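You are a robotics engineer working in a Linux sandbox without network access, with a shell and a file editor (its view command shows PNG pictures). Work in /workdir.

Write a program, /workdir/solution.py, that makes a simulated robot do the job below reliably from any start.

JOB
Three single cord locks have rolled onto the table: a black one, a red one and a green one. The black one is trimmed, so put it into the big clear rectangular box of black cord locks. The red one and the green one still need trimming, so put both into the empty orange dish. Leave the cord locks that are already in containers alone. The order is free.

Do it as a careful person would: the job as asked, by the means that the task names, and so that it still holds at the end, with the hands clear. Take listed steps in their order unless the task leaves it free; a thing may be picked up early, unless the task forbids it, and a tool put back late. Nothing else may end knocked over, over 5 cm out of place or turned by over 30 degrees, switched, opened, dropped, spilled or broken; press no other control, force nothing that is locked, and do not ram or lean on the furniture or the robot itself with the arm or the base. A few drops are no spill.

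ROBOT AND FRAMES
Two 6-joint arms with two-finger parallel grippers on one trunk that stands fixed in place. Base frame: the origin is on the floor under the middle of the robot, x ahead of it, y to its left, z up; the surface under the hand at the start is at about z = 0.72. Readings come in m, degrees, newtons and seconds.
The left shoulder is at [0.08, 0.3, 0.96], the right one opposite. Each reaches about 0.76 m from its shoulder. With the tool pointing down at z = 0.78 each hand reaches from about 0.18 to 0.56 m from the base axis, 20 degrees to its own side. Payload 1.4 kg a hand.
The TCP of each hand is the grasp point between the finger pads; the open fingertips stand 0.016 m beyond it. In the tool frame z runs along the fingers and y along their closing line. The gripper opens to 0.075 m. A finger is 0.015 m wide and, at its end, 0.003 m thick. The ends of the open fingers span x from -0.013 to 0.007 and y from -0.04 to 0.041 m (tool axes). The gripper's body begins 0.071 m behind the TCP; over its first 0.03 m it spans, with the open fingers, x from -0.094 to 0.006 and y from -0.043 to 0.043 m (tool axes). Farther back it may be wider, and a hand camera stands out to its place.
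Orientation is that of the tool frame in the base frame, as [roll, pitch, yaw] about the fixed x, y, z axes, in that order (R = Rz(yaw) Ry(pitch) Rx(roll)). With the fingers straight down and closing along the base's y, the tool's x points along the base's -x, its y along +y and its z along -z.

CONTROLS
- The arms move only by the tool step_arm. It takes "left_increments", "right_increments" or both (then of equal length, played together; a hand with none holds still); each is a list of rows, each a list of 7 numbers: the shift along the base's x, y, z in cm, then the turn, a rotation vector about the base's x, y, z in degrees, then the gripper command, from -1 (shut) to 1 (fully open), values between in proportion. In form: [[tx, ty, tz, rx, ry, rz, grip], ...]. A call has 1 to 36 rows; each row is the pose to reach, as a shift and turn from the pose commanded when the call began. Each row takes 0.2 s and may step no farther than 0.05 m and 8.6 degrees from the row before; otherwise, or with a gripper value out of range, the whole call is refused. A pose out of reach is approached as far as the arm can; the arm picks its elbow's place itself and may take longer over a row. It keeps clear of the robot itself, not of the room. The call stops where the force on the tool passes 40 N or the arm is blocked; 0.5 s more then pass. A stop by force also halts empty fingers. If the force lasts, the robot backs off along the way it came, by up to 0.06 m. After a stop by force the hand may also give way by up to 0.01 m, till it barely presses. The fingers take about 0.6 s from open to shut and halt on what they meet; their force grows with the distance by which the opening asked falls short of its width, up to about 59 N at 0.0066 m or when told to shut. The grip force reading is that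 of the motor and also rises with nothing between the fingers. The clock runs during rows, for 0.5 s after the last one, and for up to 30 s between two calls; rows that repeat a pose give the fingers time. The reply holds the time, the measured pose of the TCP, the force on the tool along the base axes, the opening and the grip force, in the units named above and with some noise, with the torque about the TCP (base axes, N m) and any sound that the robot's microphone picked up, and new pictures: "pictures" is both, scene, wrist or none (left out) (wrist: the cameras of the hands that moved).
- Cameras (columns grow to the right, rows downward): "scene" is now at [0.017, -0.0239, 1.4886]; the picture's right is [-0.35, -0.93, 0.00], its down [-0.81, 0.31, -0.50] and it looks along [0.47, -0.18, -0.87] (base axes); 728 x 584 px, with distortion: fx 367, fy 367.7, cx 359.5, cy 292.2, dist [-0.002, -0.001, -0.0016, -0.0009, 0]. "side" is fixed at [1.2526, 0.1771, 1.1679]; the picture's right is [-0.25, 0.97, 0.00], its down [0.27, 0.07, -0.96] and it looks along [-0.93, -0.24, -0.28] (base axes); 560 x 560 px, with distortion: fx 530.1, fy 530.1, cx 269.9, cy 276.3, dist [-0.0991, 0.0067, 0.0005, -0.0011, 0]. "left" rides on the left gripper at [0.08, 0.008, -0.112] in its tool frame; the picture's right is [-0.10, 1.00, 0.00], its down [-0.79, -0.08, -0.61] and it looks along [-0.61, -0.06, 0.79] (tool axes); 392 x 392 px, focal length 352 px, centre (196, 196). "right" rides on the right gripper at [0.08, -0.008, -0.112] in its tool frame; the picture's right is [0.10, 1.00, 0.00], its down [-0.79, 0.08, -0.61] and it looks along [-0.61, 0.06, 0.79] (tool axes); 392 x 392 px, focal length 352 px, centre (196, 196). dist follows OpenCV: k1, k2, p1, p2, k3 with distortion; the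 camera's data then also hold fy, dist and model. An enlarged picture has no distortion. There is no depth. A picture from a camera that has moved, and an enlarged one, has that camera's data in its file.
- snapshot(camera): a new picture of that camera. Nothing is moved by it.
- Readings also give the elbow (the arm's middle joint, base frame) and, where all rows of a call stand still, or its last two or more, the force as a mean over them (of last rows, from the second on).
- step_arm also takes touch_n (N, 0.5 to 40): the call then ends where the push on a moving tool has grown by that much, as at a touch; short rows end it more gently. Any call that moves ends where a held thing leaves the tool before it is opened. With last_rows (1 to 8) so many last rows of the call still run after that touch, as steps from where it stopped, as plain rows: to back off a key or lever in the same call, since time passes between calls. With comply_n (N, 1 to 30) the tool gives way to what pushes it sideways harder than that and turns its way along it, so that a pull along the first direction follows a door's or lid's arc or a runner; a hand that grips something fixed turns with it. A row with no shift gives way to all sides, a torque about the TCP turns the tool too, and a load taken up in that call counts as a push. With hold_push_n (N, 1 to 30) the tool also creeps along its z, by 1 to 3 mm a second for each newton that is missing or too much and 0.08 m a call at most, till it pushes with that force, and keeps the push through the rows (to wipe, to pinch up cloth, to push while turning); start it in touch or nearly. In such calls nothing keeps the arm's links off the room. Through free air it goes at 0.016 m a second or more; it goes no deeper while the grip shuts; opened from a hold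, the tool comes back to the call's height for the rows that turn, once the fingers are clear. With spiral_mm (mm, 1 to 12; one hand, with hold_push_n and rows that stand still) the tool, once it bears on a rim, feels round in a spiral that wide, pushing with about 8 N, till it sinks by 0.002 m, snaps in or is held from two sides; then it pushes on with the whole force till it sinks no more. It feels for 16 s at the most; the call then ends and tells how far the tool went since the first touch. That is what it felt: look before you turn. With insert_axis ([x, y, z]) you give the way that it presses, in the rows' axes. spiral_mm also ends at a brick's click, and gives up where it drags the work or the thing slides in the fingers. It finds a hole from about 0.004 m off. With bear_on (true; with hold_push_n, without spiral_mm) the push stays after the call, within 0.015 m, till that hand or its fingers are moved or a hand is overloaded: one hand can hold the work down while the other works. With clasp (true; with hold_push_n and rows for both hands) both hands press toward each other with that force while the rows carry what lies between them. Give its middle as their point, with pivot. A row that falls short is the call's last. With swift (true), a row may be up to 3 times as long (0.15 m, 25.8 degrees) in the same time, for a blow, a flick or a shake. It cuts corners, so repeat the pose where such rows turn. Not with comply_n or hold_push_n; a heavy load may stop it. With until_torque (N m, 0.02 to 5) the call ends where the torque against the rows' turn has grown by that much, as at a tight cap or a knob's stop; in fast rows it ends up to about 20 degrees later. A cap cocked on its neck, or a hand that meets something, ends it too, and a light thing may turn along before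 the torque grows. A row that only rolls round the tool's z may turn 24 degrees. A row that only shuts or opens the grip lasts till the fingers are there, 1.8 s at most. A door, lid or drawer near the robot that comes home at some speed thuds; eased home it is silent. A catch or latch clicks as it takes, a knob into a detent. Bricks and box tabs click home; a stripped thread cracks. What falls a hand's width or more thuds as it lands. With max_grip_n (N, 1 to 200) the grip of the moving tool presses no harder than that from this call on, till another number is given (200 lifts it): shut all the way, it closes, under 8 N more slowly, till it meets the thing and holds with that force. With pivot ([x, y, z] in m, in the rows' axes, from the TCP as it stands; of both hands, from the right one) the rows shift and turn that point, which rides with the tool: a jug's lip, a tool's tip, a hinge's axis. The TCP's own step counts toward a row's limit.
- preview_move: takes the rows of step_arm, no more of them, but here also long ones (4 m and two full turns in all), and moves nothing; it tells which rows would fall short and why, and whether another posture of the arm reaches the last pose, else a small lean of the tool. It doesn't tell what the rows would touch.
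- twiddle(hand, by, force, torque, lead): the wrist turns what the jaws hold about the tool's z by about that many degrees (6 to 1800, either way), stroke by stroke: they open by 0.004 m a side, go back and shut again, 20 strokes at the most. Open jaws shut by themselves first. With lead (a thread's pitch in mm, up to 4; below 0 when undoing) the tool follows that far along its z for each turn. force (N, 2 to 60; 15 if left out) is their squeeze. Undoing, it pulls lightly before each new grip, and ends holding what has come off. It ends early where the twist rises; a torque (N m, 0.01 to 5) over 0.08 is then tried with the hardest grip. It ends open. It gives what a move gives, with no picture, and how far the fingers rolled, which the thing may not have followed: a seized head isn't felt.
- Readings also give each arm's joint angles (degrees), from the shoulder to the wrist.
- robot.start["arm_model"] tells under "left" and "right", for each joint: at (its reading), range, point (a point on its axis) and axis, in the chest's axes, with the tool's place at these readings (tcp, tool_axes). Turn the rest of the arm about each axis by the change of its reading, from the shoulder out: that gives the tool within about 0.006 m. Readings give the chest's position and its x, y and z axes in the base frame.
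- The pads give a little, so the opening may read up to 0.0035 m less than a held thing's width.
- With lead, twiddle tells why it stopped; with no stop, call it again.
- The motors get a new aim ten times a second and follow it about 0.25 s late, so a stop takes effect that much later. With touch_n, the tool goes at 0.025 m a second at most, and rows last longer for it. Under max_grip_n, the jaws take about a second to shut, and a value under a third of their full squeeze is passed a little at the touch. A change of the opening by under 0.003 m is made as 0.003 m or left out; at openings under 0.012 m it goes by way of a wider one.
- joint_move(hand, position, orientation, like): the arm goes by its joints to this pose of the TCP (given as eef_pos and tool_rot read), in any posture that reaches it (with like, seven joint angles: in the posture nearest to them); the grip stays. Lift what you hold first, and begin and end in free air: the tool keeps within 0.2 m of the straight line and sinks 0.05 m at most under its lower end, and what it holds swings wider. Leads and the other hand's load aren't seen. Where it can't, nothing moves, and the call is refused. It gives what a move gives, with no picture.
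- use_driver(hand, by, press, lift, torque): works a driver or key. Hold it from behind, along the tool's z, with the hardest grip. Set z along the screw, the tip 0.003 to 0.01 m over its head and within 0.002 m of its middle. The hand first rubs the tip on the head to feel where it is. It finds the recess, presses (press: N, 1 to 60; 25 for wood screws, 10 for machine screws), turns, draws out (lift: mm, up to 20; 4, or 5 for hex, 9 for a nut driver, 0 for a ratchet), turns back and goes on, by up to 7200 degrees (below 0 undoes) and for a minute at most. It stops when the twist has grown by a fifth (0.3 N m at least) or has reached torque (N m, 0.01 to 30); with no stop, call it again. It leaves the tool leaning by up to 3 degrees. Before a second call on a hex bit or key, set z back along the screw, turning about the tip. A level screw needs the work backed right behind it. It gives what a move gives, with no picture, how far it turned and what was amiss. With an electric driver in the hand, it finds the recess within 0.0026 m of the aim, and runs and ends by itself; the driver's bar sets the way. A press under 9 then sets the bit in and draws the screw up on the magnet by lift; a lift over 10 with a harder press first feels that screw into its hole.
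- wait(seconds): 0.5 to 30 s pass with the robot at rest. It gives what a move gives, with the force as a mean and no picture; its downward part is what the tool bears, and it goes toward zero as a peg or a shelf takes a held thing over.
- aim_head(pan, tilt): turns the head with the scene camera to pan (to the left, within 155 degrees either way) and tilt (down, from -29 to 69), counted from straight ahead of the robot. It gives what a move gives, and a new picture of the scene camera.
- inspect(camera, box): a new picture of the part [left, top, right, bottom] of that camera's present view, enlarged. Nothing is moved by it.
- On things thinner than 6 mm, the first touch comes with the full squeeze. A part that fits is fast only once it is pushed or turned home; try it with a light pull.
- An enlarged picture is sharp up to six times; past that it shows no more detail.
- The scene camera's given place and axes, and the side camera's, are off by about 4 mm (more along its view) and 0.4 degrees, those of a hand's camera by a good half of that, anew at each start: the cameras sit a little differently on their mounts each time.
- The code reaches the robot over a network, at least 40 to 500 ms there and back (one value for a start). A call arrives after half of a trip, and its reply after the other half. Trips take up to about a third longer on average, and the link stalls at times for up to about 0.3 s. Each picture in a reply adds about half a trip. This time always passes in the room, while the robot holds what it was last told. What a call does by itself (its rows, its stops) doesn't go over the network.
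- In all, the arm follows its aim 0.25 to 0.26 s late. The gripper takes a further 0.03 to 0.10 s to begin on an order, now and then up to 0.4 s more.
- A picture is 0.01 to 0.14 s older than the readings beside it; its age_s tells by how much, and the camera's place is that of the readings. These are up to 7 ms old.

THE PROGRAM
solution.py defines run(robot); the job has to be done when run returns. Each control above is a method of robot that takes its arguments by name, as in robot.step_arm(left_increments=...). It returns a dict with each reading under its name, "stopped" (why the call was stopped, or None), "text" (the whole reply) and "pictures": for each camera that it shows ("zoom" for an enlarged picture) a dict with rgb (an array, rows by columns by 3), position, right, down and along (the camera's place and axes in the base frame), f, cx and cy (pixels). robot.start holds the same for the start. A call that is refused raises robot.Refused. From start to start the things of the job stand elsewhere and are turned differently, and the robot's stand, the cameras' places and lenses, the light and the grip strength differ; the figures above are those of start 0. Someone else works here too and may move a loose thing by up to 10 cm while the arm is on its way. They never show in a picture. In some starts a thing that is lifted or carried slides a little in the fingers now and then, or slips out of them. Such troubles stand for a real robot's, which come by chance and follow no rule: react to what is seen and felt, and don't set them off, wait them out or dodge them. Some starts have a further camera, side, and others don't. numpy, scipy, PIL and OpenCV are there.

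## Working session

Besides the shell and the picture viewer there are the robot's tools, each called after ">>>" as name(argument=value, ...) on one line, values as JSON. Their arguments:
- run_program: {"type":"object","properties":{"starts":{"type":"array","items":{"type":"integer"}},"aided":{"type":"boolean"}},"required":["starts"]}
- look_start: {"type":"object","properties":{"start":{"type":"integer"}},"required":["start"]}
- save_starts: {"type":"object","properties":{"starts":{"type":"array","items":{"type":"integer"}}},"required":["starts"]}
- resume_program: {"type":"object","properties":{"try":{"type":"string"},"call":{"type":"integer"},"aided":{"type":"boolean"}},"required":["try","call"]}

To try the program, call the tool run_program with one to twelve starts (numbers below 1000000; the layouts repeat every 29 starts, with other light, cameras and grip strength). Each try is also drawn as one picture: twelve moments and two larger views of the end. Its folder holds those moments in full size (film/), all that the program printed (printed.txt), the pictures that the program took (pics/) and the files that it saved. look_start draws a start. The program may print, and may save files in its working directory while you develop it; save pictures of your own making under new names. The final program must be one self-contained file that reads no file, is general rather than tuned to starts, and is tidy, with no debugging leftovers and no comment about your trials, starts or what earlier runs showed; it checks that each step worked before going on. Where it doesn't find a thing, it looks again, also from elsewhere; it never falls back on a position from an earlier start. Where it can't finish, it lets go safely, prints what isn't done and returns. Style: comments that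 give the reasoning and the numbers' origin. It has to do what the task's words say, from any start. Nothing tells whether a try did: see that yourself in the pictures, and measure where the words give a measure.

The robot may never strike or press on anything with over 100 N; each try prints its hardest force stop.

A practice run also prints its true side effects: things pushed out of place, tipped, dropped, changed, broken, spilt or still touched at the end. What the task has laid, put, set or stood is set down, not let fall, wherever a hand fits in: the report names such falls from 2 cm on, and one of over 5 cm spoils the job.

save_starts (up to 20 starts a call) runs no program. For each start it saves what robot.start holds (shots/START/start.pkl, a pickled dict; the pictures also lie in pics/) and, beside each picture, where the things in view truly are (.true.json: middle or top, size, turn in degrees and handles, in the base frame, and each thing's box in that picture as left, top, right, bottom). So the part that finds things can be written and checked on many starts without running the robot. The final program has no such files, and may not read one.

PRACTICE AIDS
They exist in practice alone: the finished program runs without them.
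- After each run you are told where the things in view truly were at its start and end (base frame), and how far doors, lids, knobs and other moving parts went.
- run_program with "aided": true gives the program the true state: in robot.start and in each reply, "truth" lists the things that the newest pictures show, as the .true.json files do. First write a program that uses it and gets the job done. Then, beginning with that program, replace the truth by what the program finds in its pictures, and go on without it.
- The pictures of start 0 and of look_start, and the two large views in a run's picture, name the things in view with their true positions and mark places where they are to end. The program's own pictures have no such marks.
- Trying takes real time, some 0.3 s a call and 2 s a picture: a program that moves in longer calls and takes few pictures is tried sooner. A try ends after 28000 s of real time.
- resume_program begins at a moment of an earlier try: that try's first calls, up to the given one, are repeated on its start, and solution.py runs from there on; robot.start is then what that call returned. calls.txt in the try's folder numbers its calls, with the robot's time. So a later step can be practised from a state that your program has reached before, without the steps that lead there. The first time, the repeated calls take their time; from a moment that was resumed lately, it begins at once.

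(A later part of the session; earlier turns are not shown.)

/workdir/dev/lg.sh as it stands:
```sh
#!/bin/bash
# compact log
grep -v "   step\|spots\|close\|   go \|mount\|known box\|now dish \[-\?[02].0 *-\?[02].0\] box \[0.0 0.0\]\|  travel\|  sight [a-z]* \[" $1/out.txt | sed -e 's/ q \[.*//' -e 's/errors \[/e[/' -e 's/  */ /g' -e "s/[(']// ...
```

```bash
cd /workdir && cat src/d_arm.py
```

```text
# ------------------------------------------------------------------------ arm

OPEN_GAP = 0.03  # 7 mm to spare on each side of a lock
GRIP_N = 12  # ample for two grams, and gentle on the plastic
CLOSING_N = 6  # under 8 N the jaws shut slowly, and do not flick the lock away
# How far the joints' true angles may lie from their readings (together 2 to 6
# degrees at the hand), and the TCP from where the head camera would place it.
OFFSET_SPREAD = np.radians([0.8, 1.0, 1.5, 2.8, 2.0, 2.0])
PLACE_SPREAD = np.array([0.008, 0.008, 0.004])
# A joint that reverses stands still for this much of its command, held by
# friction. These are the least amounts: more would make it overshoot.
PLAY = np.radians([0.5, 1.2, 0.2, 0.1, 0.1, 0.1])
ROW_TURNS = np.radians([4, 3.5, 5, 7, 7, 7])  # of each joint in a row; faster, the soft arm swings


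class Setback(Exception):
    """A step did not work; the job goes on from a new look at the table."""


class Arm:
    """One arm, moved and seen in the frame in which the head camera finds things."""

    def __init__(self, robot, side):
        self.robot, self.side = robot, side
        self.grip = 1.0
        self.lead = np.zeros(6)  # of the command over each joint, within its play
        self.note(robot.start)
        self.home = self.reading
        pic, (pos, rot) = robot.start["pictures"][side], self.reading
        self.size = pic["rgb"].shape
        self.lens = {key: pic[key] for key in ("f", "cx", "cy")}
        self.mount = {key: pic[key] @ rot for key in AXES}
        self.mount["position"] = (pic["position"] - pos) @ rot
        self.mount_errors = []
        self.check_mount(pic); self.mount_errors = []  # DEV
        self.sightings = {}  # for each lock, pairs of a reading and its place in tool axes
        self.calibrate()

    def note(self, reply):
        angles = reply[self.side + "_tool_rot"]
        self.reading = (np.array(reply[self.side + "_eef_pos"]),
                        Rotation.from_euler("xyz", angles, degrees=True).as_matrix())
        self.gap = reply[self.side + "_finger_gap"]
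        self.push_up = reply[self.side + "_contact_force"][2]

    def corrected(self, reading, errors):
        """The true pose for a reading, given six joint offsets and a shift."""
        q = inverse(self.side, *reading)[0]
        pos, rot, _ = forward(self.side, np.array([q, q + errors[:6]]))
        return reading[0] + pos[1] - pos[0] + errors[6:], rot[1]

    def calibrate(self):
        """Fit the errors so that the locks seen from the hand lie where the head saw them."""
        def misfits(errors):
            rows = [errors[:6] / OFFSET_SPREAD, (self.corrected(self.home, errors)[0] - self.home[0]) / PLACE_SPREAD]
            for lock, views in self.sightings.items():
                poses = [self.corrected(reading, errors) for reading, _ in views]
                places = np.array([pos + rot @ (seen + self.mount_error) for (pos, rot), (_, seen) in zip(poses, views)])
                # The hand's views agree with each other better than with the
                # head's, and across the line of sight better than along it.
                sight = unit(poses[-1][1] @ (views[-1][1] - self.mount["position"]))
                spread = places - places.mean(0)
                spread -= 0.7 * np.outer(spread @ sight, sight)
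                rows += [spread.ravel() / 0.0006, (places.mean(0) - lock.pos) / 0.002]
            return np.concatenate(rows)

        self.errors = least_squares(misfits, np.zeros(9), x_scale=0.01, loss="soft_l1").x

    @property
    def pose(self):
        return self.corrected(self.reading, self.errors)

    @property
    def mount_error(self):
        return np.median(self.mount_errors, 0) if self.mount_errors else np.zeros(3)

    @property
    def holds(self):
        """A lock is 13 to 21 mm across, and the pads give a little."""
        return self.grip < -0.9 and 0.009 < self.gap < 0.024

    def joints(self, pos, rot, span=SPAN):
        return inverse(self.side, pos - self.errors[6:], rot, span)

    def at_ease(self, pos, rot):
        """The pose, turned to keep the wrist off its stops and drawn in to keep the elbow bent."""
        for _ in range(4):
            q = self.joints(pos, rot, EASY_SPAN)[0]
            q[3:] = np.clip(q[3:], *JOINT_RANGE[:, 3:])
            reached, rot, _ = forward(self.side, q)
        return reached + self.errors[6:], rot

    def check_mount(self, pic):
        """Measure the camera's place against the fingertips, if they stand out."""
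        error = find_fingertips({**pic, **self.mount}, self.gap)
        log("   mount", self.side, None if error is None else error * 1000)  # DEV
        if error is not None:
            self.mount_errors.append(error)

    def camera(self, pic=None):
        """A picture of the hand's camera (or its whole view) from its true place."""
        pos, rot = self.pose
        axes = {key: rot @ self.mount[key] for key in AXES}
        return {**(pic or self.lens), **axes, "position": pos + rot @ (self.mount["position"] + self.mount_error)}

    def zoom(self, points, margin):
        """An enlarged picture; its data also tell where the arm has come to rest."""
        pic = enlarge(self.robot, self.side, self.camera(), self.size, points, margin)
        rot = sum(np.outer(pic[key], self.mount[key]) for key in AXES)
        self.reading = (pic["position"] - rot @ self.mount["position"], Rotation.from_matrix(rot).as_matrix())
        return self.camera(pic)

    def step(self, rows, force=GRIP_N):
        """Play rows of shift (cm) and turn (degrees); a stopped call is a setback."""
        rows = [[float(value) for value in row] + [self.grip] for row in rows]
        reply = self.robot.step_arm(**{self.side + "_increments": rows}, max_grip_n=force)
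        self.note(reply)
        log("   step", self.side, len(rows), self.reading[0] * 1000, "gap", self.gap, reply[self.side + "_finger_force"], "F", reply[self.side + "_contact_force"], "el", reply[self.side + "_joint angles"][3], reply["stopped"] or "", *["SHORT " + str(v)[:90] for k, v in reply.items() if "out of reach" in k])  # DEV
        if reply["stopped"]:
            raise Setback(f"the {self.side} arm stopped: {reply['stopped']}")

    def set_gap(self, gap, sink=0.0):
        self.grip = gap / 0.0375 - 1
        self.step([[0, 0, -100 * sink, 0, 0, 0]] * 6, CLOSING_N if gap == 0 else GRIP_N)

    def drive(self, path):
        """Play a row for each set of true joint angles, leading them by their play.

        Rows count from the present reading, which takes out the sag so far.
        """
        path = np.vstack([inverse(self.side, *self.reading)[0], path - self.errors[:6]])
        leads = [self.lead]
        for change in np.diff(path, axis=0):
            leads.append(np.clip(leads[-1] + PLAY * change / np.radians(0.08), -PLAY / 2, PLAY / 2))
        self.lead = leads[-1]
        pos, rot, _ = forward(self.side, path + leads)
        self.step(np.c_[100 * (pos[1:] - pos[0]), Rotation.from_matrix(rot[1:] @ rot[0].T).as_rotvec(degrees=True)])
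        log("   step joints", self.side, len(path) - 1, *np.degrees([path[-1] - path[0], leads[-1] - leads[0], inverse(self.side, *self.reading)[0] - path[0], leads[-1]]).round(2).tolist())  # DEV

    def line(self, start, end, bow=0.0, span=SPAN):
        """Joint angles along a straight or sideways bowed way between two poses.

        The tool turns as the joints would, which keeps them off their stops.
        """
        (a, _), (b, _) = start, end
        qa, qb = self.joints(*start)[0], self.joints(*end)[0]
        length = np.linalg.norm(b - a) + 2 * abs(bow)
        count = int(max(length / 0.01, np.degrees(abs(qb - qa)[[0, 3, 4, 5]]).max() / 2)) + 2
        part = np.linspace(0, 1, count)[:, None]
        aside = unit(np.cross(UP, b - a) + 1e-9)
        pos = a + part * (b - a) + bow * np.sin(np.pi * part) * aside
        return self.joints(pos, forward(self.side, qa + part * (qb - qa))[1], span)[0]

    def follow(self, path, pace):
        """Move through closely spaced joint angles, at most pace a row, easing in and out."""
        path = np.vstack([self.joints(*self.pose)[0], path])
        pos, rot, _ = forward(self.side, path)
        turns = Rotation.from_matrix(rot)
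        need = np.max([np.linalg.norm(np.diff(pos, axis=0), axis=-1) / pace,
                       np.degrees((turns[1:] * turns[:-1].inv()).magnitude()) / 6,
                       (abs(np.diff(path, axis=0)) / ROW_TURNS).max(1)], 0)
        rows_so_far = np.r_[0, np.cumsum(need + 1e-9)]
        strides = np.convolve(np.ones(int(rows_so_far[-1]) + 1), np.ones(3))
        places = rows_so_far[-1] * np.cumsum(strides) / strides.sum()
        q = np.stack([np.interp(places, rows_so_far, angles) for angles in path.T], -1)
        for part in np.array_split(q, len(q) // 36 + 1):
            self.drive(part)
            # A row out of reach ends a call without counting as a stop.
            if np.linalg.norm(self.pose[0] - self.errors[6:] - forward(self.side, part[-1])[0]) > 0.05:
                raise Setback(f"the {self.side} arm did not get where it was sent")

    def go(self, pos, rot, within=0.005):
        """Go straight to a near pose in free air; friction and sag can leave a first move 2 cm off."""
        within += max(self.joints(pos, rot)[1], 0)
        for _ in range(3):
            if np.linalg.norm(self.pose[0] - pos) > within:
                log("   go", self.side, "by", (pos - self.pose[0]) * 1000)  # DEV
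                self.follow(self.line(self.pose, (pos, rot)), 0.012)
        if np.linalg.norm(self.pose[0] - pos) > within + 0.012:
            raise Setback(f"the {self.side} arm did not get where it was sent")

    def way(self, in_tool, target):
        pos, rot = self.pose
        return target - pos - rot @ in_tool

    def creep(self, in_tool, target, within, patience=0.016):
        """Bring a point of the tool to a target in steps that make any touch a soft one.

        Only shoulder and wrist take part: friction makes shoulder and elbow
        start one after the other, which would swing the hand by a centimetre.
        Gives up once so much command has had no effect, and returns that amount:
        pushing on against a thing would only wind up the soft wrist.
        """
        nudges = 0.001 * np.eye(6)[[1, 3, 4]]
        swallowed = 0.0
        for _ in range(8 + int(np.linalg.norm(self.way(in_tool, target)) / 0.003)):
            way = self.way(in_tool, target)
            length = np.linalg.norm(way)
            if 0 < way[2] < 0.004:  # a little too low is not worth reversing the shoulder
                way[2] = 0
            if (abs(way) < within).all() or swallowed > patience or (swallowed > 0.003 and self.push_up > 7):
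                break
            now, stride = self.joints(*self.pose)[0], min(np.linalg.norm(way), 0.005)
            pos, rot, _ = forward(self.side, np.vstack([now, now + nudges]))
            places = pos + rot @ in_tool
            change = np.linalg.solve((places[1:] - places[0]).T, stride * unit(way)) @ nudges
            self.drive((now + change * min(1, np.radians(3) / abs(change).max()))[None])
            gained = length - np.linalg.norm(self.way(in_tool, target))
            swallowed = swallowed + stride if gained < 0.4 * stride else 0.0
        return swallowed

    def lower(self, in_tool, target, within):
        """Creep to just over a target, then straight down; tells whether something was in the way.

        Moving jaws shake the joints on by some millimetres the way they last
        went. So this ends going down, and a push is taken off again.
        """
        way = self.way(in_tool, target)
        if np.linalg.norm(way[:2]) > 1.5 * within or way[2] < -0.008:
            if way[2] > -0.009:
                self.creep(in_tool, target + 0.013 * UP, 0.004)
            self.creep(in_tool, target + 0.005 * UP, np.array([within, within, 0.003]))
        below = at_height(target - self.way(in_tool, target), target[2])
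        swallowed = self.creep(in_tool, below, np.array([np.inf, np.inf, 0.0007]), 0.006)
        if swallowed > 0.003:
            self.step([[0, 0, 100 * swallowed, 0, 0, 0]])
        return swallowed > 0.003
```

```bash
cd /workdir && cat src/e_plan.py
```

```text
# ------------------------------------------------------------------- planning

# The attitudes to choose from: azimuth, lean and incline in degrees. A lean
# past 52 degrees would bring the hand's camera down on the table.
AZIMUTH, LEAN, INCLINE = (angles.ravel() for angles in np.meshgrid(
    np.arange(-180, 180, 7.5), np.r_[-30:40:5, 40:53:2], np.arange(-42, 43, 7)))
ATTITUDES = attitude(AZIMUTH, LEAN, INCLINE)
RELEASE_GAP = 0.024  # enough to let go; a narrow hand has more room
BACK_OFF = 0.07  # from the grasp to the first look: a lock 5 cm off is still in view


@dataclass
class Plan:
    cost: float  # 1 stands for a slight drawback, 10 for a grave one
    pos: np.ndarray = None  # the TCP's
    rot: np.ndarray = None
    spot: np.ndarray = None  # the lock's middle


def cheapest(plans):
    return min(plans, key=lambda plan: plan.cost, default=Plan(np.inf))


@dataclass
class Room:
    dish: np.ndarray  # x, y
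    box: Box
    locks: list
    table: ConvexHull = None  # of all that was seen standing on the table

    def in_dish(self, points):
        return np.linalg.norm(points[..., :2] - self.dish, axis=-1) < DISH_R - 0.01

    def resting(self, xy):
        """The middle of a lock that lies at x, y."""
        return at_height(xy, (FLOOR if self.in_dish(xy) else TABLE) + LOCK_MID)

    def on_table(self, points):
        """The least distance that there can be to the table's edge."""
        planes = self.table.equations
        return -(points[..., :2] @ planes[:, :2].T + planes[:, 2]).max(-1)

    def distance(self, points, but=None):
        """From points to the box's walls, the dish's wall, the robot's trunk and the locks, but one.

        That to a lock counts double, as nudging one does no harm.
        """
        z = points[..., 2]
        out = self.box.outside(points)
        wall = np.maximum(out, -out - BOX_RIM - BOX_TAPER * np.maximum(BOX_TOP - z, 0))
        box = np.hypot(np.maximum(wall, 0), np.maximum(z - BOX_TOP, 0))
        radius = np.linalg.norm(points[..., :2] - self.dish, axis=-1)
        rim = np.hypot(np.maximum(radius - DISH_R, 0), np.maximum(z - DISH_TOP, 0))
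        slope = (z - FLOOR + DISH_FLOOR_R - radius) * 0.7  # its wall rises at 45 degrees
        trunk = np.hypot(np.maximum(points[..., 0] - TRUNK_X, 0), np.maximum(z - TRUNK_TOP, 0))
        nearest = np.min([box, np.maximum(rim, slope * (radius < DISH_R)), trunk], 0)
        for lock in self.locks:
            if lock is not but:
                nearest = np.minimum(nearest, 2 * (np.linalg.norm(points - lock.pos, axis=-1) - CAP_END))
        return nearest

    def clearance(self, arm, q, gap, but=None, every=1):
        """The least room round the hand and the forearm for each set of joint angles.

        Testing only every so many spheres gives a quick upper bound.
        """
        pos, rot, (elbow, pitch, wrist) = forward(arm.side, q)
        hand = hand_spheres(arm.side, gap)[::-every]
        links = np.stack([(wrist + pitch) / 2, pitch, 0.75 * pitch + 0.25 * elbow, (pitch + elbow) / 2], 1)
        points = np.concatenate([pos[:, None] + hand[:, :3] @ rot.transpose(0, 2, 1), links], 1) + arm.errors[6:]
        radii = np.r_[hand[:, 3], [0.04] * 4]
        room = self.distance(points, but) - radii
        # The fingers are meant to come down to the table or the heap; nothing behind them is.
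        behind = np.r_[hand[:, 2] < -0.05, [True] * 4]
        ground = np.where(self.box.outside(points[:, behind]) < 0, HEAP, TABLE)
        return np.minimum(room.min(1), (points[:, behind, 2] - radii[behind] - ground).min(1))


def tightness(clearance):
    """The cost of little room; 3 cm cover all errors, 1 cm the calibrated ones."""
    return np.where(clearance > 0.002, (np.maximum(0.03 - clearance, 0) / 0.01) ** 2, np.inf)


def approach_costs(arm, room, lock, spot, pos, rots):
    """A grasp also needs room where its approach begins, and a free view from the hand's camera."""
    hover = arm.joints(pos - BACK_OFF * rots[..., 2], rots)[0]
    sight = spot + unit(pos + rots @ arm.mount["position"] - spot)[:, None] * np.arange(0.01, 0.1, 0.01)[:, None]
    hidden = np.clip(1 - room.distance(sight, lock).min(1) / LOCK_R, 0, 2)
    return 0.5 * tightness(room.clearance(arm, hover, OPEN_GAP, lock)) + 6 * hidden


def best_pose(arm, room, spots, spot_costs, grips, costs, but=None, grasping=False):
    """The best of all attitudes that bring the grip point to one of the spots.

    grips holds that point in tool axes and costs the cost, for each attitude.
    """
    best, gap = Plan(np.inf), OPEN_GAP if grasping else RELEASE_GAP
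    chosen = np.isfinite(costs)
    rots, costs = ATTITUDES[chosen], costs[chosen]
    offsets = (rots @ np.broadcast_to(grips, (len(chosen), 3))[chosen, :, None])[..., 0]
    now = arm.joints(*arm.pose)[0]
    for k in np.argsort(spot_costs):
        if spot_costs[k] + costs.min() >= best.cost:
            break
        pos = spots[k] - offsets
        q, beyond = arm.joints(pos, rots)
        # A pose just out of reach is kept: the arm may prove longer once calibrated.
        total = spot_costs[k] + costs + (np.maximum(beyond + 0.008, 0) / 0.004) ** 2 + np.clip(20 * beyond + 0.6, 0, 0.5)
        total += 0.3 * abs(q - now)[:, 4:].sum(1) + np.where((beyond < 0.025) & within_stops(q), 0, np.inf)
        hopeful = np.flatnonzero(total < best.cost)
        bound = total[hopeful] + tightness(room.clearance(arm, q[hopeful], gap, but, every=12))
        order = np.argsort(bound)
        for first in range(0, len(order), 100):
            if bound[order[first]] >= best.cost:
                break
            part = hopeful[order[first:first + 100]]
            full = total[part] + tightness(room.clearance(arm, q[part], gap, but))
            if grasping:
                full += approach_costs(arm, room, but, spots[k], pos[part], rots[part])
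            i = full.argmin()
            if full[i] < best.cost:
                best = Plan(full[i], pos[part[i]], rots[part[i]], spots[k])
    return best


def grip_points(rots):
    """Where a lock on the table lies between the open pads when their lowest corner all but touches.

    It is then as far from the pad's end as from its lower edge.
    """
    down = -rots[..., 2, :]
    height = LOCK_MID - 0.0007 - abs(down[..., 1]) * (OPEN_GAP / 2 + 0.002)
    inset = height / (abs(down[..., 0]) + np.maximum(down[..., 2], 0.1))
    return np.stack([np.sign(down[..., 0]) * (TIP_HALF - inset), 0 * inset, TIP - inset], -1)


def azimuth_of(rot):
    return np.degrees(np.arctan2(-rot[0, 1], rot[1, 1]))


def plunger_cost(plunger, azimuth):
    """Pads that close along the plunger meet its cap first and may spin the lock."""
    return 2.5 * np.clip((abs((plunger - azimuth + 90) % 180 - 90) - 20) / 35, 0, 1)


def grasp_costs():
    """Upright and level is best; an incline leaves little of the pads on the ball."""
    return np.where(abs(INCLINE) < 22, (LEAN / 45) ** 2 + (INCLINE / 6) ** 2, np.inf)


def plan_grasp(arm, room, lock, failures):
    """The best grasp; one from a side that has failed before counts as worse."""
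    costs = grasp_costs() + plunger_cost(lock.plunger, AZIMUTH)
    for side, colour, azimuth in failures:
        if (side, colour) == (arm.side, lock.colour):
            costs += 2 * (abs((AZIMUTH - azimuth + 180) % 360 - 180) < 20)
    return best_pose(arm, room, [lock.pos], [0.0], grip_points(ATTITUDES), costs, lock, grasping=True)


def tilt_costs(grasp):
    """A lock that is set down tilted rolls back onto its flat, so keep it level if possible."""
    return np.degrees(np.arccos(np.clip(ATTITUDES[:, 2] @ grasp.rot[2], -1, 1))) / 40


def plan_dish(arm, room, lock, grasp, grip):
    """A place on the dish's flat floor, apart from a lock that is there."""
    spots = at_height(room.dish + 0.022 * circle(8), FLOOR + LOCK_MID)
    return best_pose(arm, room, spots, np.zeros(len(spots)), grip, tilt_costs(grasp), lock)


def plan_box(arm, room, grip):
    """A place on the heap in the box. Letting go above it is the price of room over the near rim."""
    inner = BOX_HALF - 0.05
    xy = room.box.centre + np.stack(np.meshgrid(*np.linspace(-inner, inner, 8).T), -1).reshape(-1, 2) @ room.box.axes
    falls = {0.003: 0.0, 0.012: 1.0, 0.022: 4.5, 0.032: 8.0}
    spots = np.vstack([at_height(xy, HEAP + LOCK_MID + fall) for fall in falls])
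    # Attitudes that the wrist cannot take at the box's middle are not worth trying.
    middle = at_height(room.box.centre, HEAP)
    usable = within_stops(arm.joints(middle, ATTITUDES)[0]) & (AZIMUTH % 15 == 0)
    costs = np.where(usable, (LEAN / 60) ** 2, np.inf)
    return best_pose(arm, room, spots, np.repeat(list(falls.values()), len(xy)), grip, costs)


def plan_relay(giver, taker, room, lock, grasp, grip):
    """Where and how one arm lays a lock on the table so that the other can take it well."""
    spots = at_height(grid(*TABLE_AREA, 0.025).reshape(-1, 2), TABLE + LOCK_MID)
    free = (room.on_table(spots) > 0.02) & (room.distance(spots, lock) > 0.035)
    spots = spots[free & (room.box.outside(spots) > 0) & ~room.in_dish(spots)]
    spot_costs = 5 * np.linalg.norm(spots - lock.pos, axis=-1) + 40 * np.maximum(0.05 - room.on_table(spots), 0)
    take = best_pose(taker, room, spots, spot_costs, grip_points(ATTITUDES), grasp_costs(), lock, grasping=True)
    if take.pos is None:
        return take
    plunger = lock.plunger + AZIMUTH - azimuth_of(grasp.rot)  # it turns with the hand
    costs = 8 * tilt_costs(grasp) + plunger_cost(plunger, azimuth_of(take.rot))
    return best_pose(giver, room, [take.spot], [take.cost], grip, costs, lock)


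def travel(arm, room, goal, but=None, carrying=False):
    """Go up, across and down, by the lowest way that has room all along.

    A lock that slips should have a short fall, and onto the table.
    """
    start = arm.pose
    best, best_cost = None, np.inf
    for height in np.arange(min(max(start[0][2], goal[0][2], TABLE + 0.07), TABLE + 0.25), TABLE + 0.26, 0.015):
        up, over = (arm.at_ease(at_height(pos, height), rot) for pos, rot in (start, goal))
        for bow in np.linalg.norm(up[0] - over[0]) * np.array([0, -0.15, 0.15, -0.3, 0.3]):
            across = arm.line(up, over, bow, EASY_SPAN)
            cost = 10 * height + 3 * abs(bow)
            cost += 20 * min(tightness(room.clearance(arm, across, arm.gap, but).min()), 50)
            if carrying:
                cost += 50 * max(-room.on_table(forward(arm.side, across)[0] + arm.errors[6:]).min(), 0)
            if cost < best_cost:
                best, best_cost = (up, across, over), cost
    up, across, over = best
    log("  travel", arm.side, "height", up[0][2] * 1000, "clear", 1000 * room.clearance(arm, across, arm.gap, but).min())  # DEV
    if best_cost > 200:
        raise Setback(f"no clear way for the {arm.side} arm")
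    arm.go(*up, within=0.008)
    arm.follow(across, 0.025 if carrying else 0.03)
    arm.go(*over, within=0.012)
    arm.go(*goal, within=0.008)
```

```bash
cd /workdir && cat src/f_job.py; cat src/z_dev.py; cat dev/build.py dev/pk.sh
```

```text
# ------------------------------------------------------------------------ job

HEAD_AIMS = ((-5, 57), (20, 50), (-30, 50))  # pan, tilt: the usual one takes in the whole table
ROUNDS = 14  # four are needed when nothing goes amiss


class Job:
    def __init__(self, robot):
        self.robot = robot
        self.arms = [Arm(robot, side) for side in SIDE]
        self.head = self.head_aim = self.room = None
        self.stood = []  # x, y of all that was seen standing on the table
        self.open = set(COLOURS)  # the locks that are not known to be in place
        self.approach = None  # the arm and the lock of a grasp that has not succeeded
        self.failures = []  # side, colour and azimuth of each grasp that did not work
        self.relays = 0  # how often the black lock was laid down for the other arm
        self.last_over_box = False  # the black lock was lost where it could only fall into the box

    # Looking

    def aim_head(self, aim):
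        if aim != self.head_aim:
            self.head = self.robot.aim_head(pan=aim[0], tilt=aim[1])["pictures"]["scene"]
            self.head_aim = aim

    def head_zoom(self, points, margin):
        return enlarge(self.robot, "scene", self.head, self.head["rgb"].shape, points, margin)

    def overview(self):
        (x0, y0), (x1, y1) = TABLE_AREA
        return self.head_zoom(at_height([[x0, y0], [x0, y1], [x1, y0], [x1, y1]], TABLE), 0.0)

    def find_locks(self, pic, zoom, wanted, by_head):
        """Add the wanted locks to the room: each dark spot of a wide picture gets a close look."""
        room = self.room
        for colour in sorted(wanted - {lock.colour for lock in room.locks}):
            spots = [xy for xy in loose_spots(pic, colour) if self.may_be_loose(pic, xy)]
            log("  spots", colour, [xy * 1000 for xy in spots])  # DEV
            for xy in spots[:5]:
                guess = room.resting(xy)
                close = zoom(guess[None], 0.05)
                middle = find_lock(close, guess, LOCK_R, colour)
                if middle is None:
                    continue
                # Its size tells whether it lies at the table's height.
                sight = middle - close["position"]
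                scale = (guess[2] - close["position"][2]) / sight[2]
                log("  close", colour, scale)  # DEV
                if abs(scale - 1) < 0.13:
                    pos = close["position"] + scale * sight
                    room.locks.append(Lock(colour, pos, plunger_azimuth(close, middle, colour), by_head))
                    break

    def may_be_loose(self, pic, xy):
        """Within an arm's reach, and not one of the heap in the box."""
        on_heap = xy + (pic["position"][:2] - xy) * (HEAP - TABLE) / (pic["position"][2] - TABLE)
        in_box = self.room.box.outside(np.array([xy, on_heap])).min() < -BOX_RIM
        return not in_box and min(np.linalg.norm(xy - turret(side)[:2]) for side in SIDE) < 0.76

    def survey(self):
        """Find dish, box and locks afresh, with the arms out of the way."""
        dish = box = None
        for aim in HEAD_AIMS:
            self.aim_head(aim)
            pic = self.overview()
            dish = find_dish(pic) if dish is None else dish
            box = box or find_box(pic)
            if dish is not None and box:
                break
        else:
            raise Setback("the dish or the box is not to be seen")
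        self.room = room = Room(dish, box, [])
        self.stood += [*box.corners(0.02), *(dish + DISH_FLOOR_R * circle(12))]
        room.table = ConvexHull(self.stood)
        wanted = self.open | {"red", "green"}
        # In the wide picture a lock hardly stands out from the dish.
        for view in (self.head_zoom(at_height([dish], TABLE), DISH_R), pic):
            self.find_locks(view, self.head_zoom, wanted, True)
        for aim in HEAD_AIMS[::-1]:
            if len(room.locks) < len(wanted):
                self.aim_head(aim)
                self.find_locks(self.overview(), self.head_zoom, wanted, True)
        self.aim_head(HEAD_AIMS[0])
        self.drop_false_sightings()
        for arm in self.arms:
            if len(room.locks) < len(wanted):
                self.search_from_hand(arm, wanted)
        self.stood += [lock.pos[:2] for lock in room.locks]
        room.table = ConvexHull(self.stood)
        placed = {lock.colour for lock in room.locks if lock.colour != "black" and room.in_dish(lock.pos)}
        self.open = wanted - placed
        if self.last_over_box and all(lock.colour != "black" for lock in room.locks):
            self.open.discard("black")
        log("survey dish", dish * 1000, "box", box.centre * 1000, np.degrees(np.arctan2(*box.axes[0, ::-1])), [(l.colour, l.pos * 1000, l.plunger) for l in room.locks], self.open)  # DEV

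    def containers_moved(self):
        """Someone else may shift the dish or the box while a hand is on its way."""
        room, pic = self.room, self.overview()
        dish, box = find_dish(pic), find_box(pic, room.box)
        log("  now dish", None if dish is None else (dish - room.dish) * 1000, "box", box and (box.centre - room.box.centre) * 1000)  # DEV
        moved = False
        if dish is not None and np.linalg.norm(dish - room.dish) > 0.012:
            for lock in room.locks:
                if room.in_dish(lock.pos):
                    lock.pos = lock.pos + at_height(dish - room.dish, 0)
            room.dish, moved = dish, True
        if box and abs(box.outside(room.box.corners())).max() > 0.012:
            room.box, moved = box, True
        return moved

    def search_from_hand(self, arm, wanted):
        """Look down from a hand, for locks that a rim hides from the head."""
        for inward in (0, 25, 50):
            azimuth = -SIDE[arm.side] * inward
            pos = turret(arm.side) + 0.3 * in_plane(np.radians(azimuth), 0.0)
            travel(arm, self.room, (pos, attitude(azimuth, -10, 0)[0]))
            pic = self.robot.inspect(camera=arm.side, box=[0, 0, arm.size[1], arm.size[0]])["pictures"]["zoom"]
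            self.find_locks(arm.camera(pic), arm.zoom, wanted, False)
            if len(self.room.locks) == len(wanted):
                break
        self.park(arm)

    def sight(self, arm, lock, expected, reach):
        """The lock in tool axes, from the hand's camera; the view also calibrates the arm."""
        pos, rot = arm.pose
        tips = pos + np.array([[0, -arm.gap / 2, TIP], [0, arm.gap / 2, TIP]]) @ rot.T
        pic = arm.zoom(np.vstack([tips, expected + reach * circle(8) @ rot.T[:2]]), 0.016)
        arm.check_mount(pic)
        found = find_lock(arm.camera(pic), expected, reach, lock.colour)
        if found is not None and reach < 0.02:  # the range is as good as the ball is large
            closer = fit_ball(arm.zoom(found[None], 0.014), found)
            found = found if closer is None else closer
        log("  sight", lock.colour, None if found is None else (found - expected) * 1000)  # DEV
        if found is None or np.linalg.norm(found - expected) > 1.5 * reach:
            raise Setback(f"the {lock.colour} lock is no longer where it was")
        pos, rot = arm.pose
        in_tool = (found - pos) @ rot
        if lock.by_head:
            arm.sightings.setdefault(lock, []).append((arm.reading, in_tool - arm.mount_error))
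            arm.calibrate()
            # Either the arm was off, or someone has moved the lock: only the head can tell.
            if np.linalg.norm(found - expected) > 0.012:
                if find_lock(self.head_zoom(lock.pos[None], 0.05), lock.pos, 0.005, lock.colour) is None:
                    raise Setback(f"the {lock.colour} lock may have been moved")
        log("  in tool", in_tool * 1000, "grip", grip_points(rot) * 1000, "errors", np.degrees(arm.errors[:6]), arm.errors[6:] * 1000, "resid", (arm.pose[0] + arm.pose[1] @ in_tool - lock.pos) * 1000)  # DEV
        return in_tool

    def drop_false_sightings(self):
        """Views of a lock that was moved during an approach would spoil the calibration."""
        if self.approach:
            arm, old = self.approach
            if all(np.linalg.norm(lock.pos - old.pos) > 0.004 for lock in self.room.locks):
                arm.sightings.pop(old, None)
                arm.calibrate()
        self.approach = None

    # Moving

    def park(self, arm):
        """High and turned outward, where the arm hides nothing from the head."""
        azimuth = 28 * SIDE[arm.side]
        pos = at_height(turret(arm.side) + 0.33 * in_plane(np.radians(azimuth), 0.0), TABLE + 0.2)
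        goal = (pos, attitude(azimuth, 0, 0)[0])
        if np.linalg.norm(arm.pose[0] - pos) < 0.04:
            return
        if self.room:
            travel(arm, self.room, goal)
        else:
            raised = (at_height(arm.pose[0], pos[2]), arm.pose[1])
            arm.follow(np.vstack([arm.line(arm.pose, raised), arm.line(raised, goal)]), 0.025)

    def hover(self, arm, lock):
        """Plan a grasp and go to where its approach begins, unless the hand is about there."""
        grasp = plan_grasp(arm, self.room, lock, self.failures)
        log(" grasp", arm.side, show(arm, self.room, grasp, lock))  # DEV
        if grasp.pos is None:
            raise Setback(f"no room or reach to grasp the {lock.colour} lock")
        goal = (grasp.pos - BACK_OFF * grasp.rot[:, 2], grasp.rot)
        if np.linalg.norm(arm.pose[0] - goal[0]) > 0.04 or dot(arm.pose[1], goal[1]).sum() < 2.9:  # 18 degrees
            travel(arm, self.room, goal)
        return grasp

    def pick(self, arm, lock):
        """Take a lock; gives the grasp and the lock's place in tool axes."""
        self.approach = (arm, lock)
        arm.set_gap(OPEN_GAP)
        self.hover(arm, lock)
        in_tool = self.sight(arm, lock, lock.pos, 0.05)
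        target = arm.pose[0] + arm.pose[1] @ in_tool
        if not lock.by_head:
            lock.pos = target
        self.containers_moved()
        grasp = self.hover(arm, lock)  # anew, now that the arm's true reach is known
        arm.go(target + 0.028 * UP - grasp.rot @ grip_points(grasp.rot), grasp.rot)
        in_tool = self.sight(arm, lock, target, 0.018)
        pos, rot = arm.pose
        target = pos + rot @ in_tool
        arm.creep(grip_points(rot), target + 0.014 * UP, 0.003)
        touched = False
        for tries_left in (3, 2, 1, 0):
            in_tool = self.sight(arm, lock, target, 0.012)
            pos, rot = arm.pose
            target, grip = pos + rot @ in_tool, grip_points(rot)
            miss = rot @ (in_tool - grip)
            log("  miss", miss * 1000, touched)  # DEV
            # At the ball's height the pads reach 5 mm or more to either side.
            if np.linalg.norm(miss[:2]) < 0.0027 and miss[2] > (-0.0025 if touched else -0.0015):
                break
            if not tries_left:
                if np.linalg.norm(miss) > 0.0045:  # the pads' edges would flip it away
                    raise Setback(f"the fingers do not get round the {lock.colour} lock")
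                break
            touched = arm.lower(grip, target, 0.0015)
        arm.set_gap(0.0, sink=max(-miss[2], 0))
        if not arm.holds:
            raise Setback(f"the fingers missed the {lock.colour} lock")
        self.approach = None
        return Plan(0.0, pos, rot, target), in_tool * [1, 0, 1]

    def carry(self, arm, lock, plan, above):
        """Bring the held lock to that height above its place."""
        travel(arm, self.room, arm.at_ease(plan.pos + above * UP, plan.rot), lock, carrying=True)
        if not arm.holds:
            raise Setback(f"the {lock.colour} lock slipped out")

    def set_down(self, arm, plan, grip):
        """Lower the lock from above its place till it bears, and let go."""
        arm.lower(grip, plan.spot, 0.004)
        pos, rot = arm.pose
        log("  down by", (pos + rot @ grip - plan.spot) * 1000)  # DEV
        if (pos + rot @ grip - plan.spot)[2] > 0.015:
            raise Setback("the hand met something on its way down")
        arm.set_gap(RELEASE_GAP)

    def to_dish(self, arm, lock, grasp, grip):
        self.containers_moved()
        for _ in range(3):
            plan = plan_dish(arm, self.room, lock, grasp, grip)
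            log(" dish", show(arm, self.room, plan, lock))  # DEV
            if plan.pos is None:
                raise Setback("no room or reach in the dish")
            self.carry(arm, lock, plan, 0.05)
            if not self.containers_moved():
                return self.set_down(arm, plan, grip)
        raise Setback("the dish does not stay put")

    def to_box(self, arm, lock, grasp, grip):
        self.containers_moved()
        for _ in range(3):
            plan = plan_box(arm, self.room, grip)
            log(" box", show(arm, self.room, plan, lock, RELEASE_GAP))  # DEV
            if plan.pos is None:
                raise Setback("no room or reach in the box")
            try:
                self.carry(arm, lock, plan, BOX_TOP + 0.035 - plan.spot[2])
            finally:
                self.last_over_box = self.room.box.outside(arm.pose[0]) < 0
            if not self.containers_moved():
                arm.go(plan.pos + 0.035 * UP, plan.rot)
                self.set_down(arm, plan, grip)
                return self.open.discard("black")
        raise Setback("the box does not stay put")

    def to_table(self, arm, lock, grasp, grip):
        self.containers_moved()
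        taker = self.arms[1 - self.arms.index(arm)]
        plan = plan_relay(arm, taker, self.room, lock, grasp, grip)
        log(" relay", show(arm, self.room, plan, lock))  # DEV
        if plan.pos is None:
            raise Setback("no free spot that both arms reach")
        self.carry(arm, lock, plan, 0.03)
        self.set_down(arm, plan, grip)
        self.relays += 1

    # Deciding

    def options(self, lock, grasps):
        """Each way to take a lock on toward its place, as (cost, arm, delivery)."""
        room = self.room
        if lock.colour == "black":
            nominal = grip_points(attitude(0, 20, 0)[0])
            boxes = [plan_box(arm, room, nominal).cost for arm in self.arms]
        for i, (arm, grasp) in enumerate(zip(self.arms, grasps)):
            if grasp.pos is None:
                continue
            grip = grip_points(grasp.rot)
            if lock.colour != "black":
                yield grasp.cost + plan_dish(arm, room, lock, grasp, grip).cost, arm, self.to_dish
                continue
            yield grasp.cost + boxes[i], arm, self.to_box
            if boxes[1 - i] < boxes[i]:
                relay = plan_relay(arm, self.arms[1 - i], room, lock, grasp, grip)
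                yield grasp.cost + relay.cost + boxes[1 - i] + 4 * self.relays, arm, self.to_table

    def choose(self):
        """The lock that is easiest to grasp comes next: each one gone leaves more room for the rest."""
        waiting = [(lock, [plan_grasp(arm, self.room, lock, self.failures) for arm in self.arms])
                   for lock in self.room.locks if lock.colour in self.open]
        for lock, grasps in sorted(waiting, key=lambda entry: cheapest(entry[1]).cost):
            options = sorted(self.options(lock, grasps), key=lambda option: option[0])
            log("options", lock.colour, [(round(float(c), 1), a.side, d.__name__) for c, a, d in options])  # DEV
            if options and np.isfinite(options[0][0]):
                return lock, *options[0][1:]
        raise Setback("no lock is both seen and within reach")

    def move_one(self):
        lock, arm, deliver = self.choose()
        try:
            grasp, grip = self.pick(arm, lock)
        except Setback:
            self.failures.append((arm.side, lock.colour, azimuth_of(arm.pose[1])))
            raise
        try:
            deliver(arm, lock, grasp, grip)
        except Setback:
            if arm.holds:
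                self.carry(arm, lock, grasp, 0.03)
                self.set_down(arm, grasp, grip)
            raise

    def clear_hands(self):
        for arm in self.arms:
            if arm.holds:
                arm.lower(TIP * UP, at_height(arm.pose[0] + TIP * arm.pose[1][:, 2], TABLE), 0.01)
            if arm.grip < -0.9:
                arm.set_gap(RELEASE_GAP)
            self.park(arm)


def run(robot):
    job = Job(robot)
    for rounds_left in range(ROUNDS, -1, -1):
        try:
            job.clear_hands()
            job.survey()
            if not job.open or not rounds_left:
                break
            job.move_one()
        except (Setback, robot.Refused) as setback:
            print("Setback:", setback)
    if job.open:
        print("Not done: the", " and the ".join(sorted(job.open)), "cord lock could not be put in place.")
    else:
        print("Done: the black cord lock is in the box, the red and the green one are in the dish.")


import sys, pickle, time, traceback
np.set_printoptions(suppress=True, linewidth=220, precision=1, floatmode='fixed')
def log(*a):
    print(*[str(x).replace('array(','').replace(')','').replace('np.float64(','') for x in a], flush=True)
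def show(arm, room, plan, lock, gap=OPEN_GAP):
    if plan.pos is None: return 'none'
    i = np.abs(ATTITUDES - plan.rot).sum((1, 2)).argmin()
    q, b = arm.joints(plan.pos, plan.rot)
    return 'cost %.1f spot %s az %.0f lean %.0f incl %.0f beyond %.1f clear %.1f q %s' % (plan.cost, plan.spot * 1000, AZIMUTH[i], LEAN[i], INCLINE[i], b * 1000, 1000 * room.clearance(arm, q[None], gap, lock)[0], np.degrees(q).round())
_run = run
ROUNDS = 8
def run(robot):
    out = sys.stdout
    sys.stdout = open('out.txt', 'w')
    try:
        _run(robot)
    except Exception:
        traceback.print_exc(file=sys.stdout)
    sys.stdout.flush(); sys.stdout = out
    print(''.join(l for l in open('out.txt') if l.startswith(('Setback', 'Done', 'Not done', 'Traceback')))[-400:])
import sys,glob
def source(dev):
    s=''.join(open(f).read() if i==0 else '\n'+open(f).read() for i,f in enumerate(sorted(glob.glob('/workdir/src/[a-y]_*.py'))))
    if dev: return s+open('/workdir/src/z_dev.py').read()
    return ''.join(l for l in s.splitlines(True) if not l.rstrip().endswith('# DEV'))
if __name__=='__main__':
    open('/workdir/solution.py','w').write(source('final' not in sys.argv))
#!/bin/bash
# very compact log of the grasps
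dev/lg.sh $1 400 | grep -v "^options\|now dish" | sed -e 's/ e\[.*resid/ r/;s/grip \[[^]]*\]//;s/^survey dish.*\] [-0-9.]* \[\([a-z]\)/survey [\1/;s/ 726.4//g;s/ in tool / t/' | awk '/^ t|^ miss/{printf "%s",$0; f=1; next} {if(f)print ""; f=0; print}' | sed -e "s,^ t.* miss, miss,;s,^ t\[[^m]*$,," | grep -v "^$" | cut -c1-${2:-200}
```

```bash
cd /workdir && python3 dev/build.py && python3 -c "import solution"; cat dev/lg.sh dev/ctx.sh
```

```text
#!/bin/bash
# compact log
grep -v "   step\|spots\|close\|   go \|mount\|known box\|now dish \[-\?[02].0 *-\?[02].0\] box \[0.0 0.0\]\|  travel\|  sight [a-z]* \[" $1/out.txt | sed -e 's/ q \[.*//' -e 's/errors \[/e[/' -e 's/  */ /g' -e "s/[(']//g" | cut -c1-${2:-170}
#!/bin/bash
# context before the k-th match: run pattern lines [k]
n=$(grep -n "$2" runs/$1/out.txt | sed -n "${4:-1}p" | cut -d: -f1)
head -$n runs/$1/out.txt | grep -v "mount\|known\|now dish\|spots\|close" | tail -$3 | sed 's/errors.*//;s/  */ /g;s/, / /g;s/step joints [a-z]* /   J/;s/step [a-z]* //' | cut -c1-${5:-150}
```

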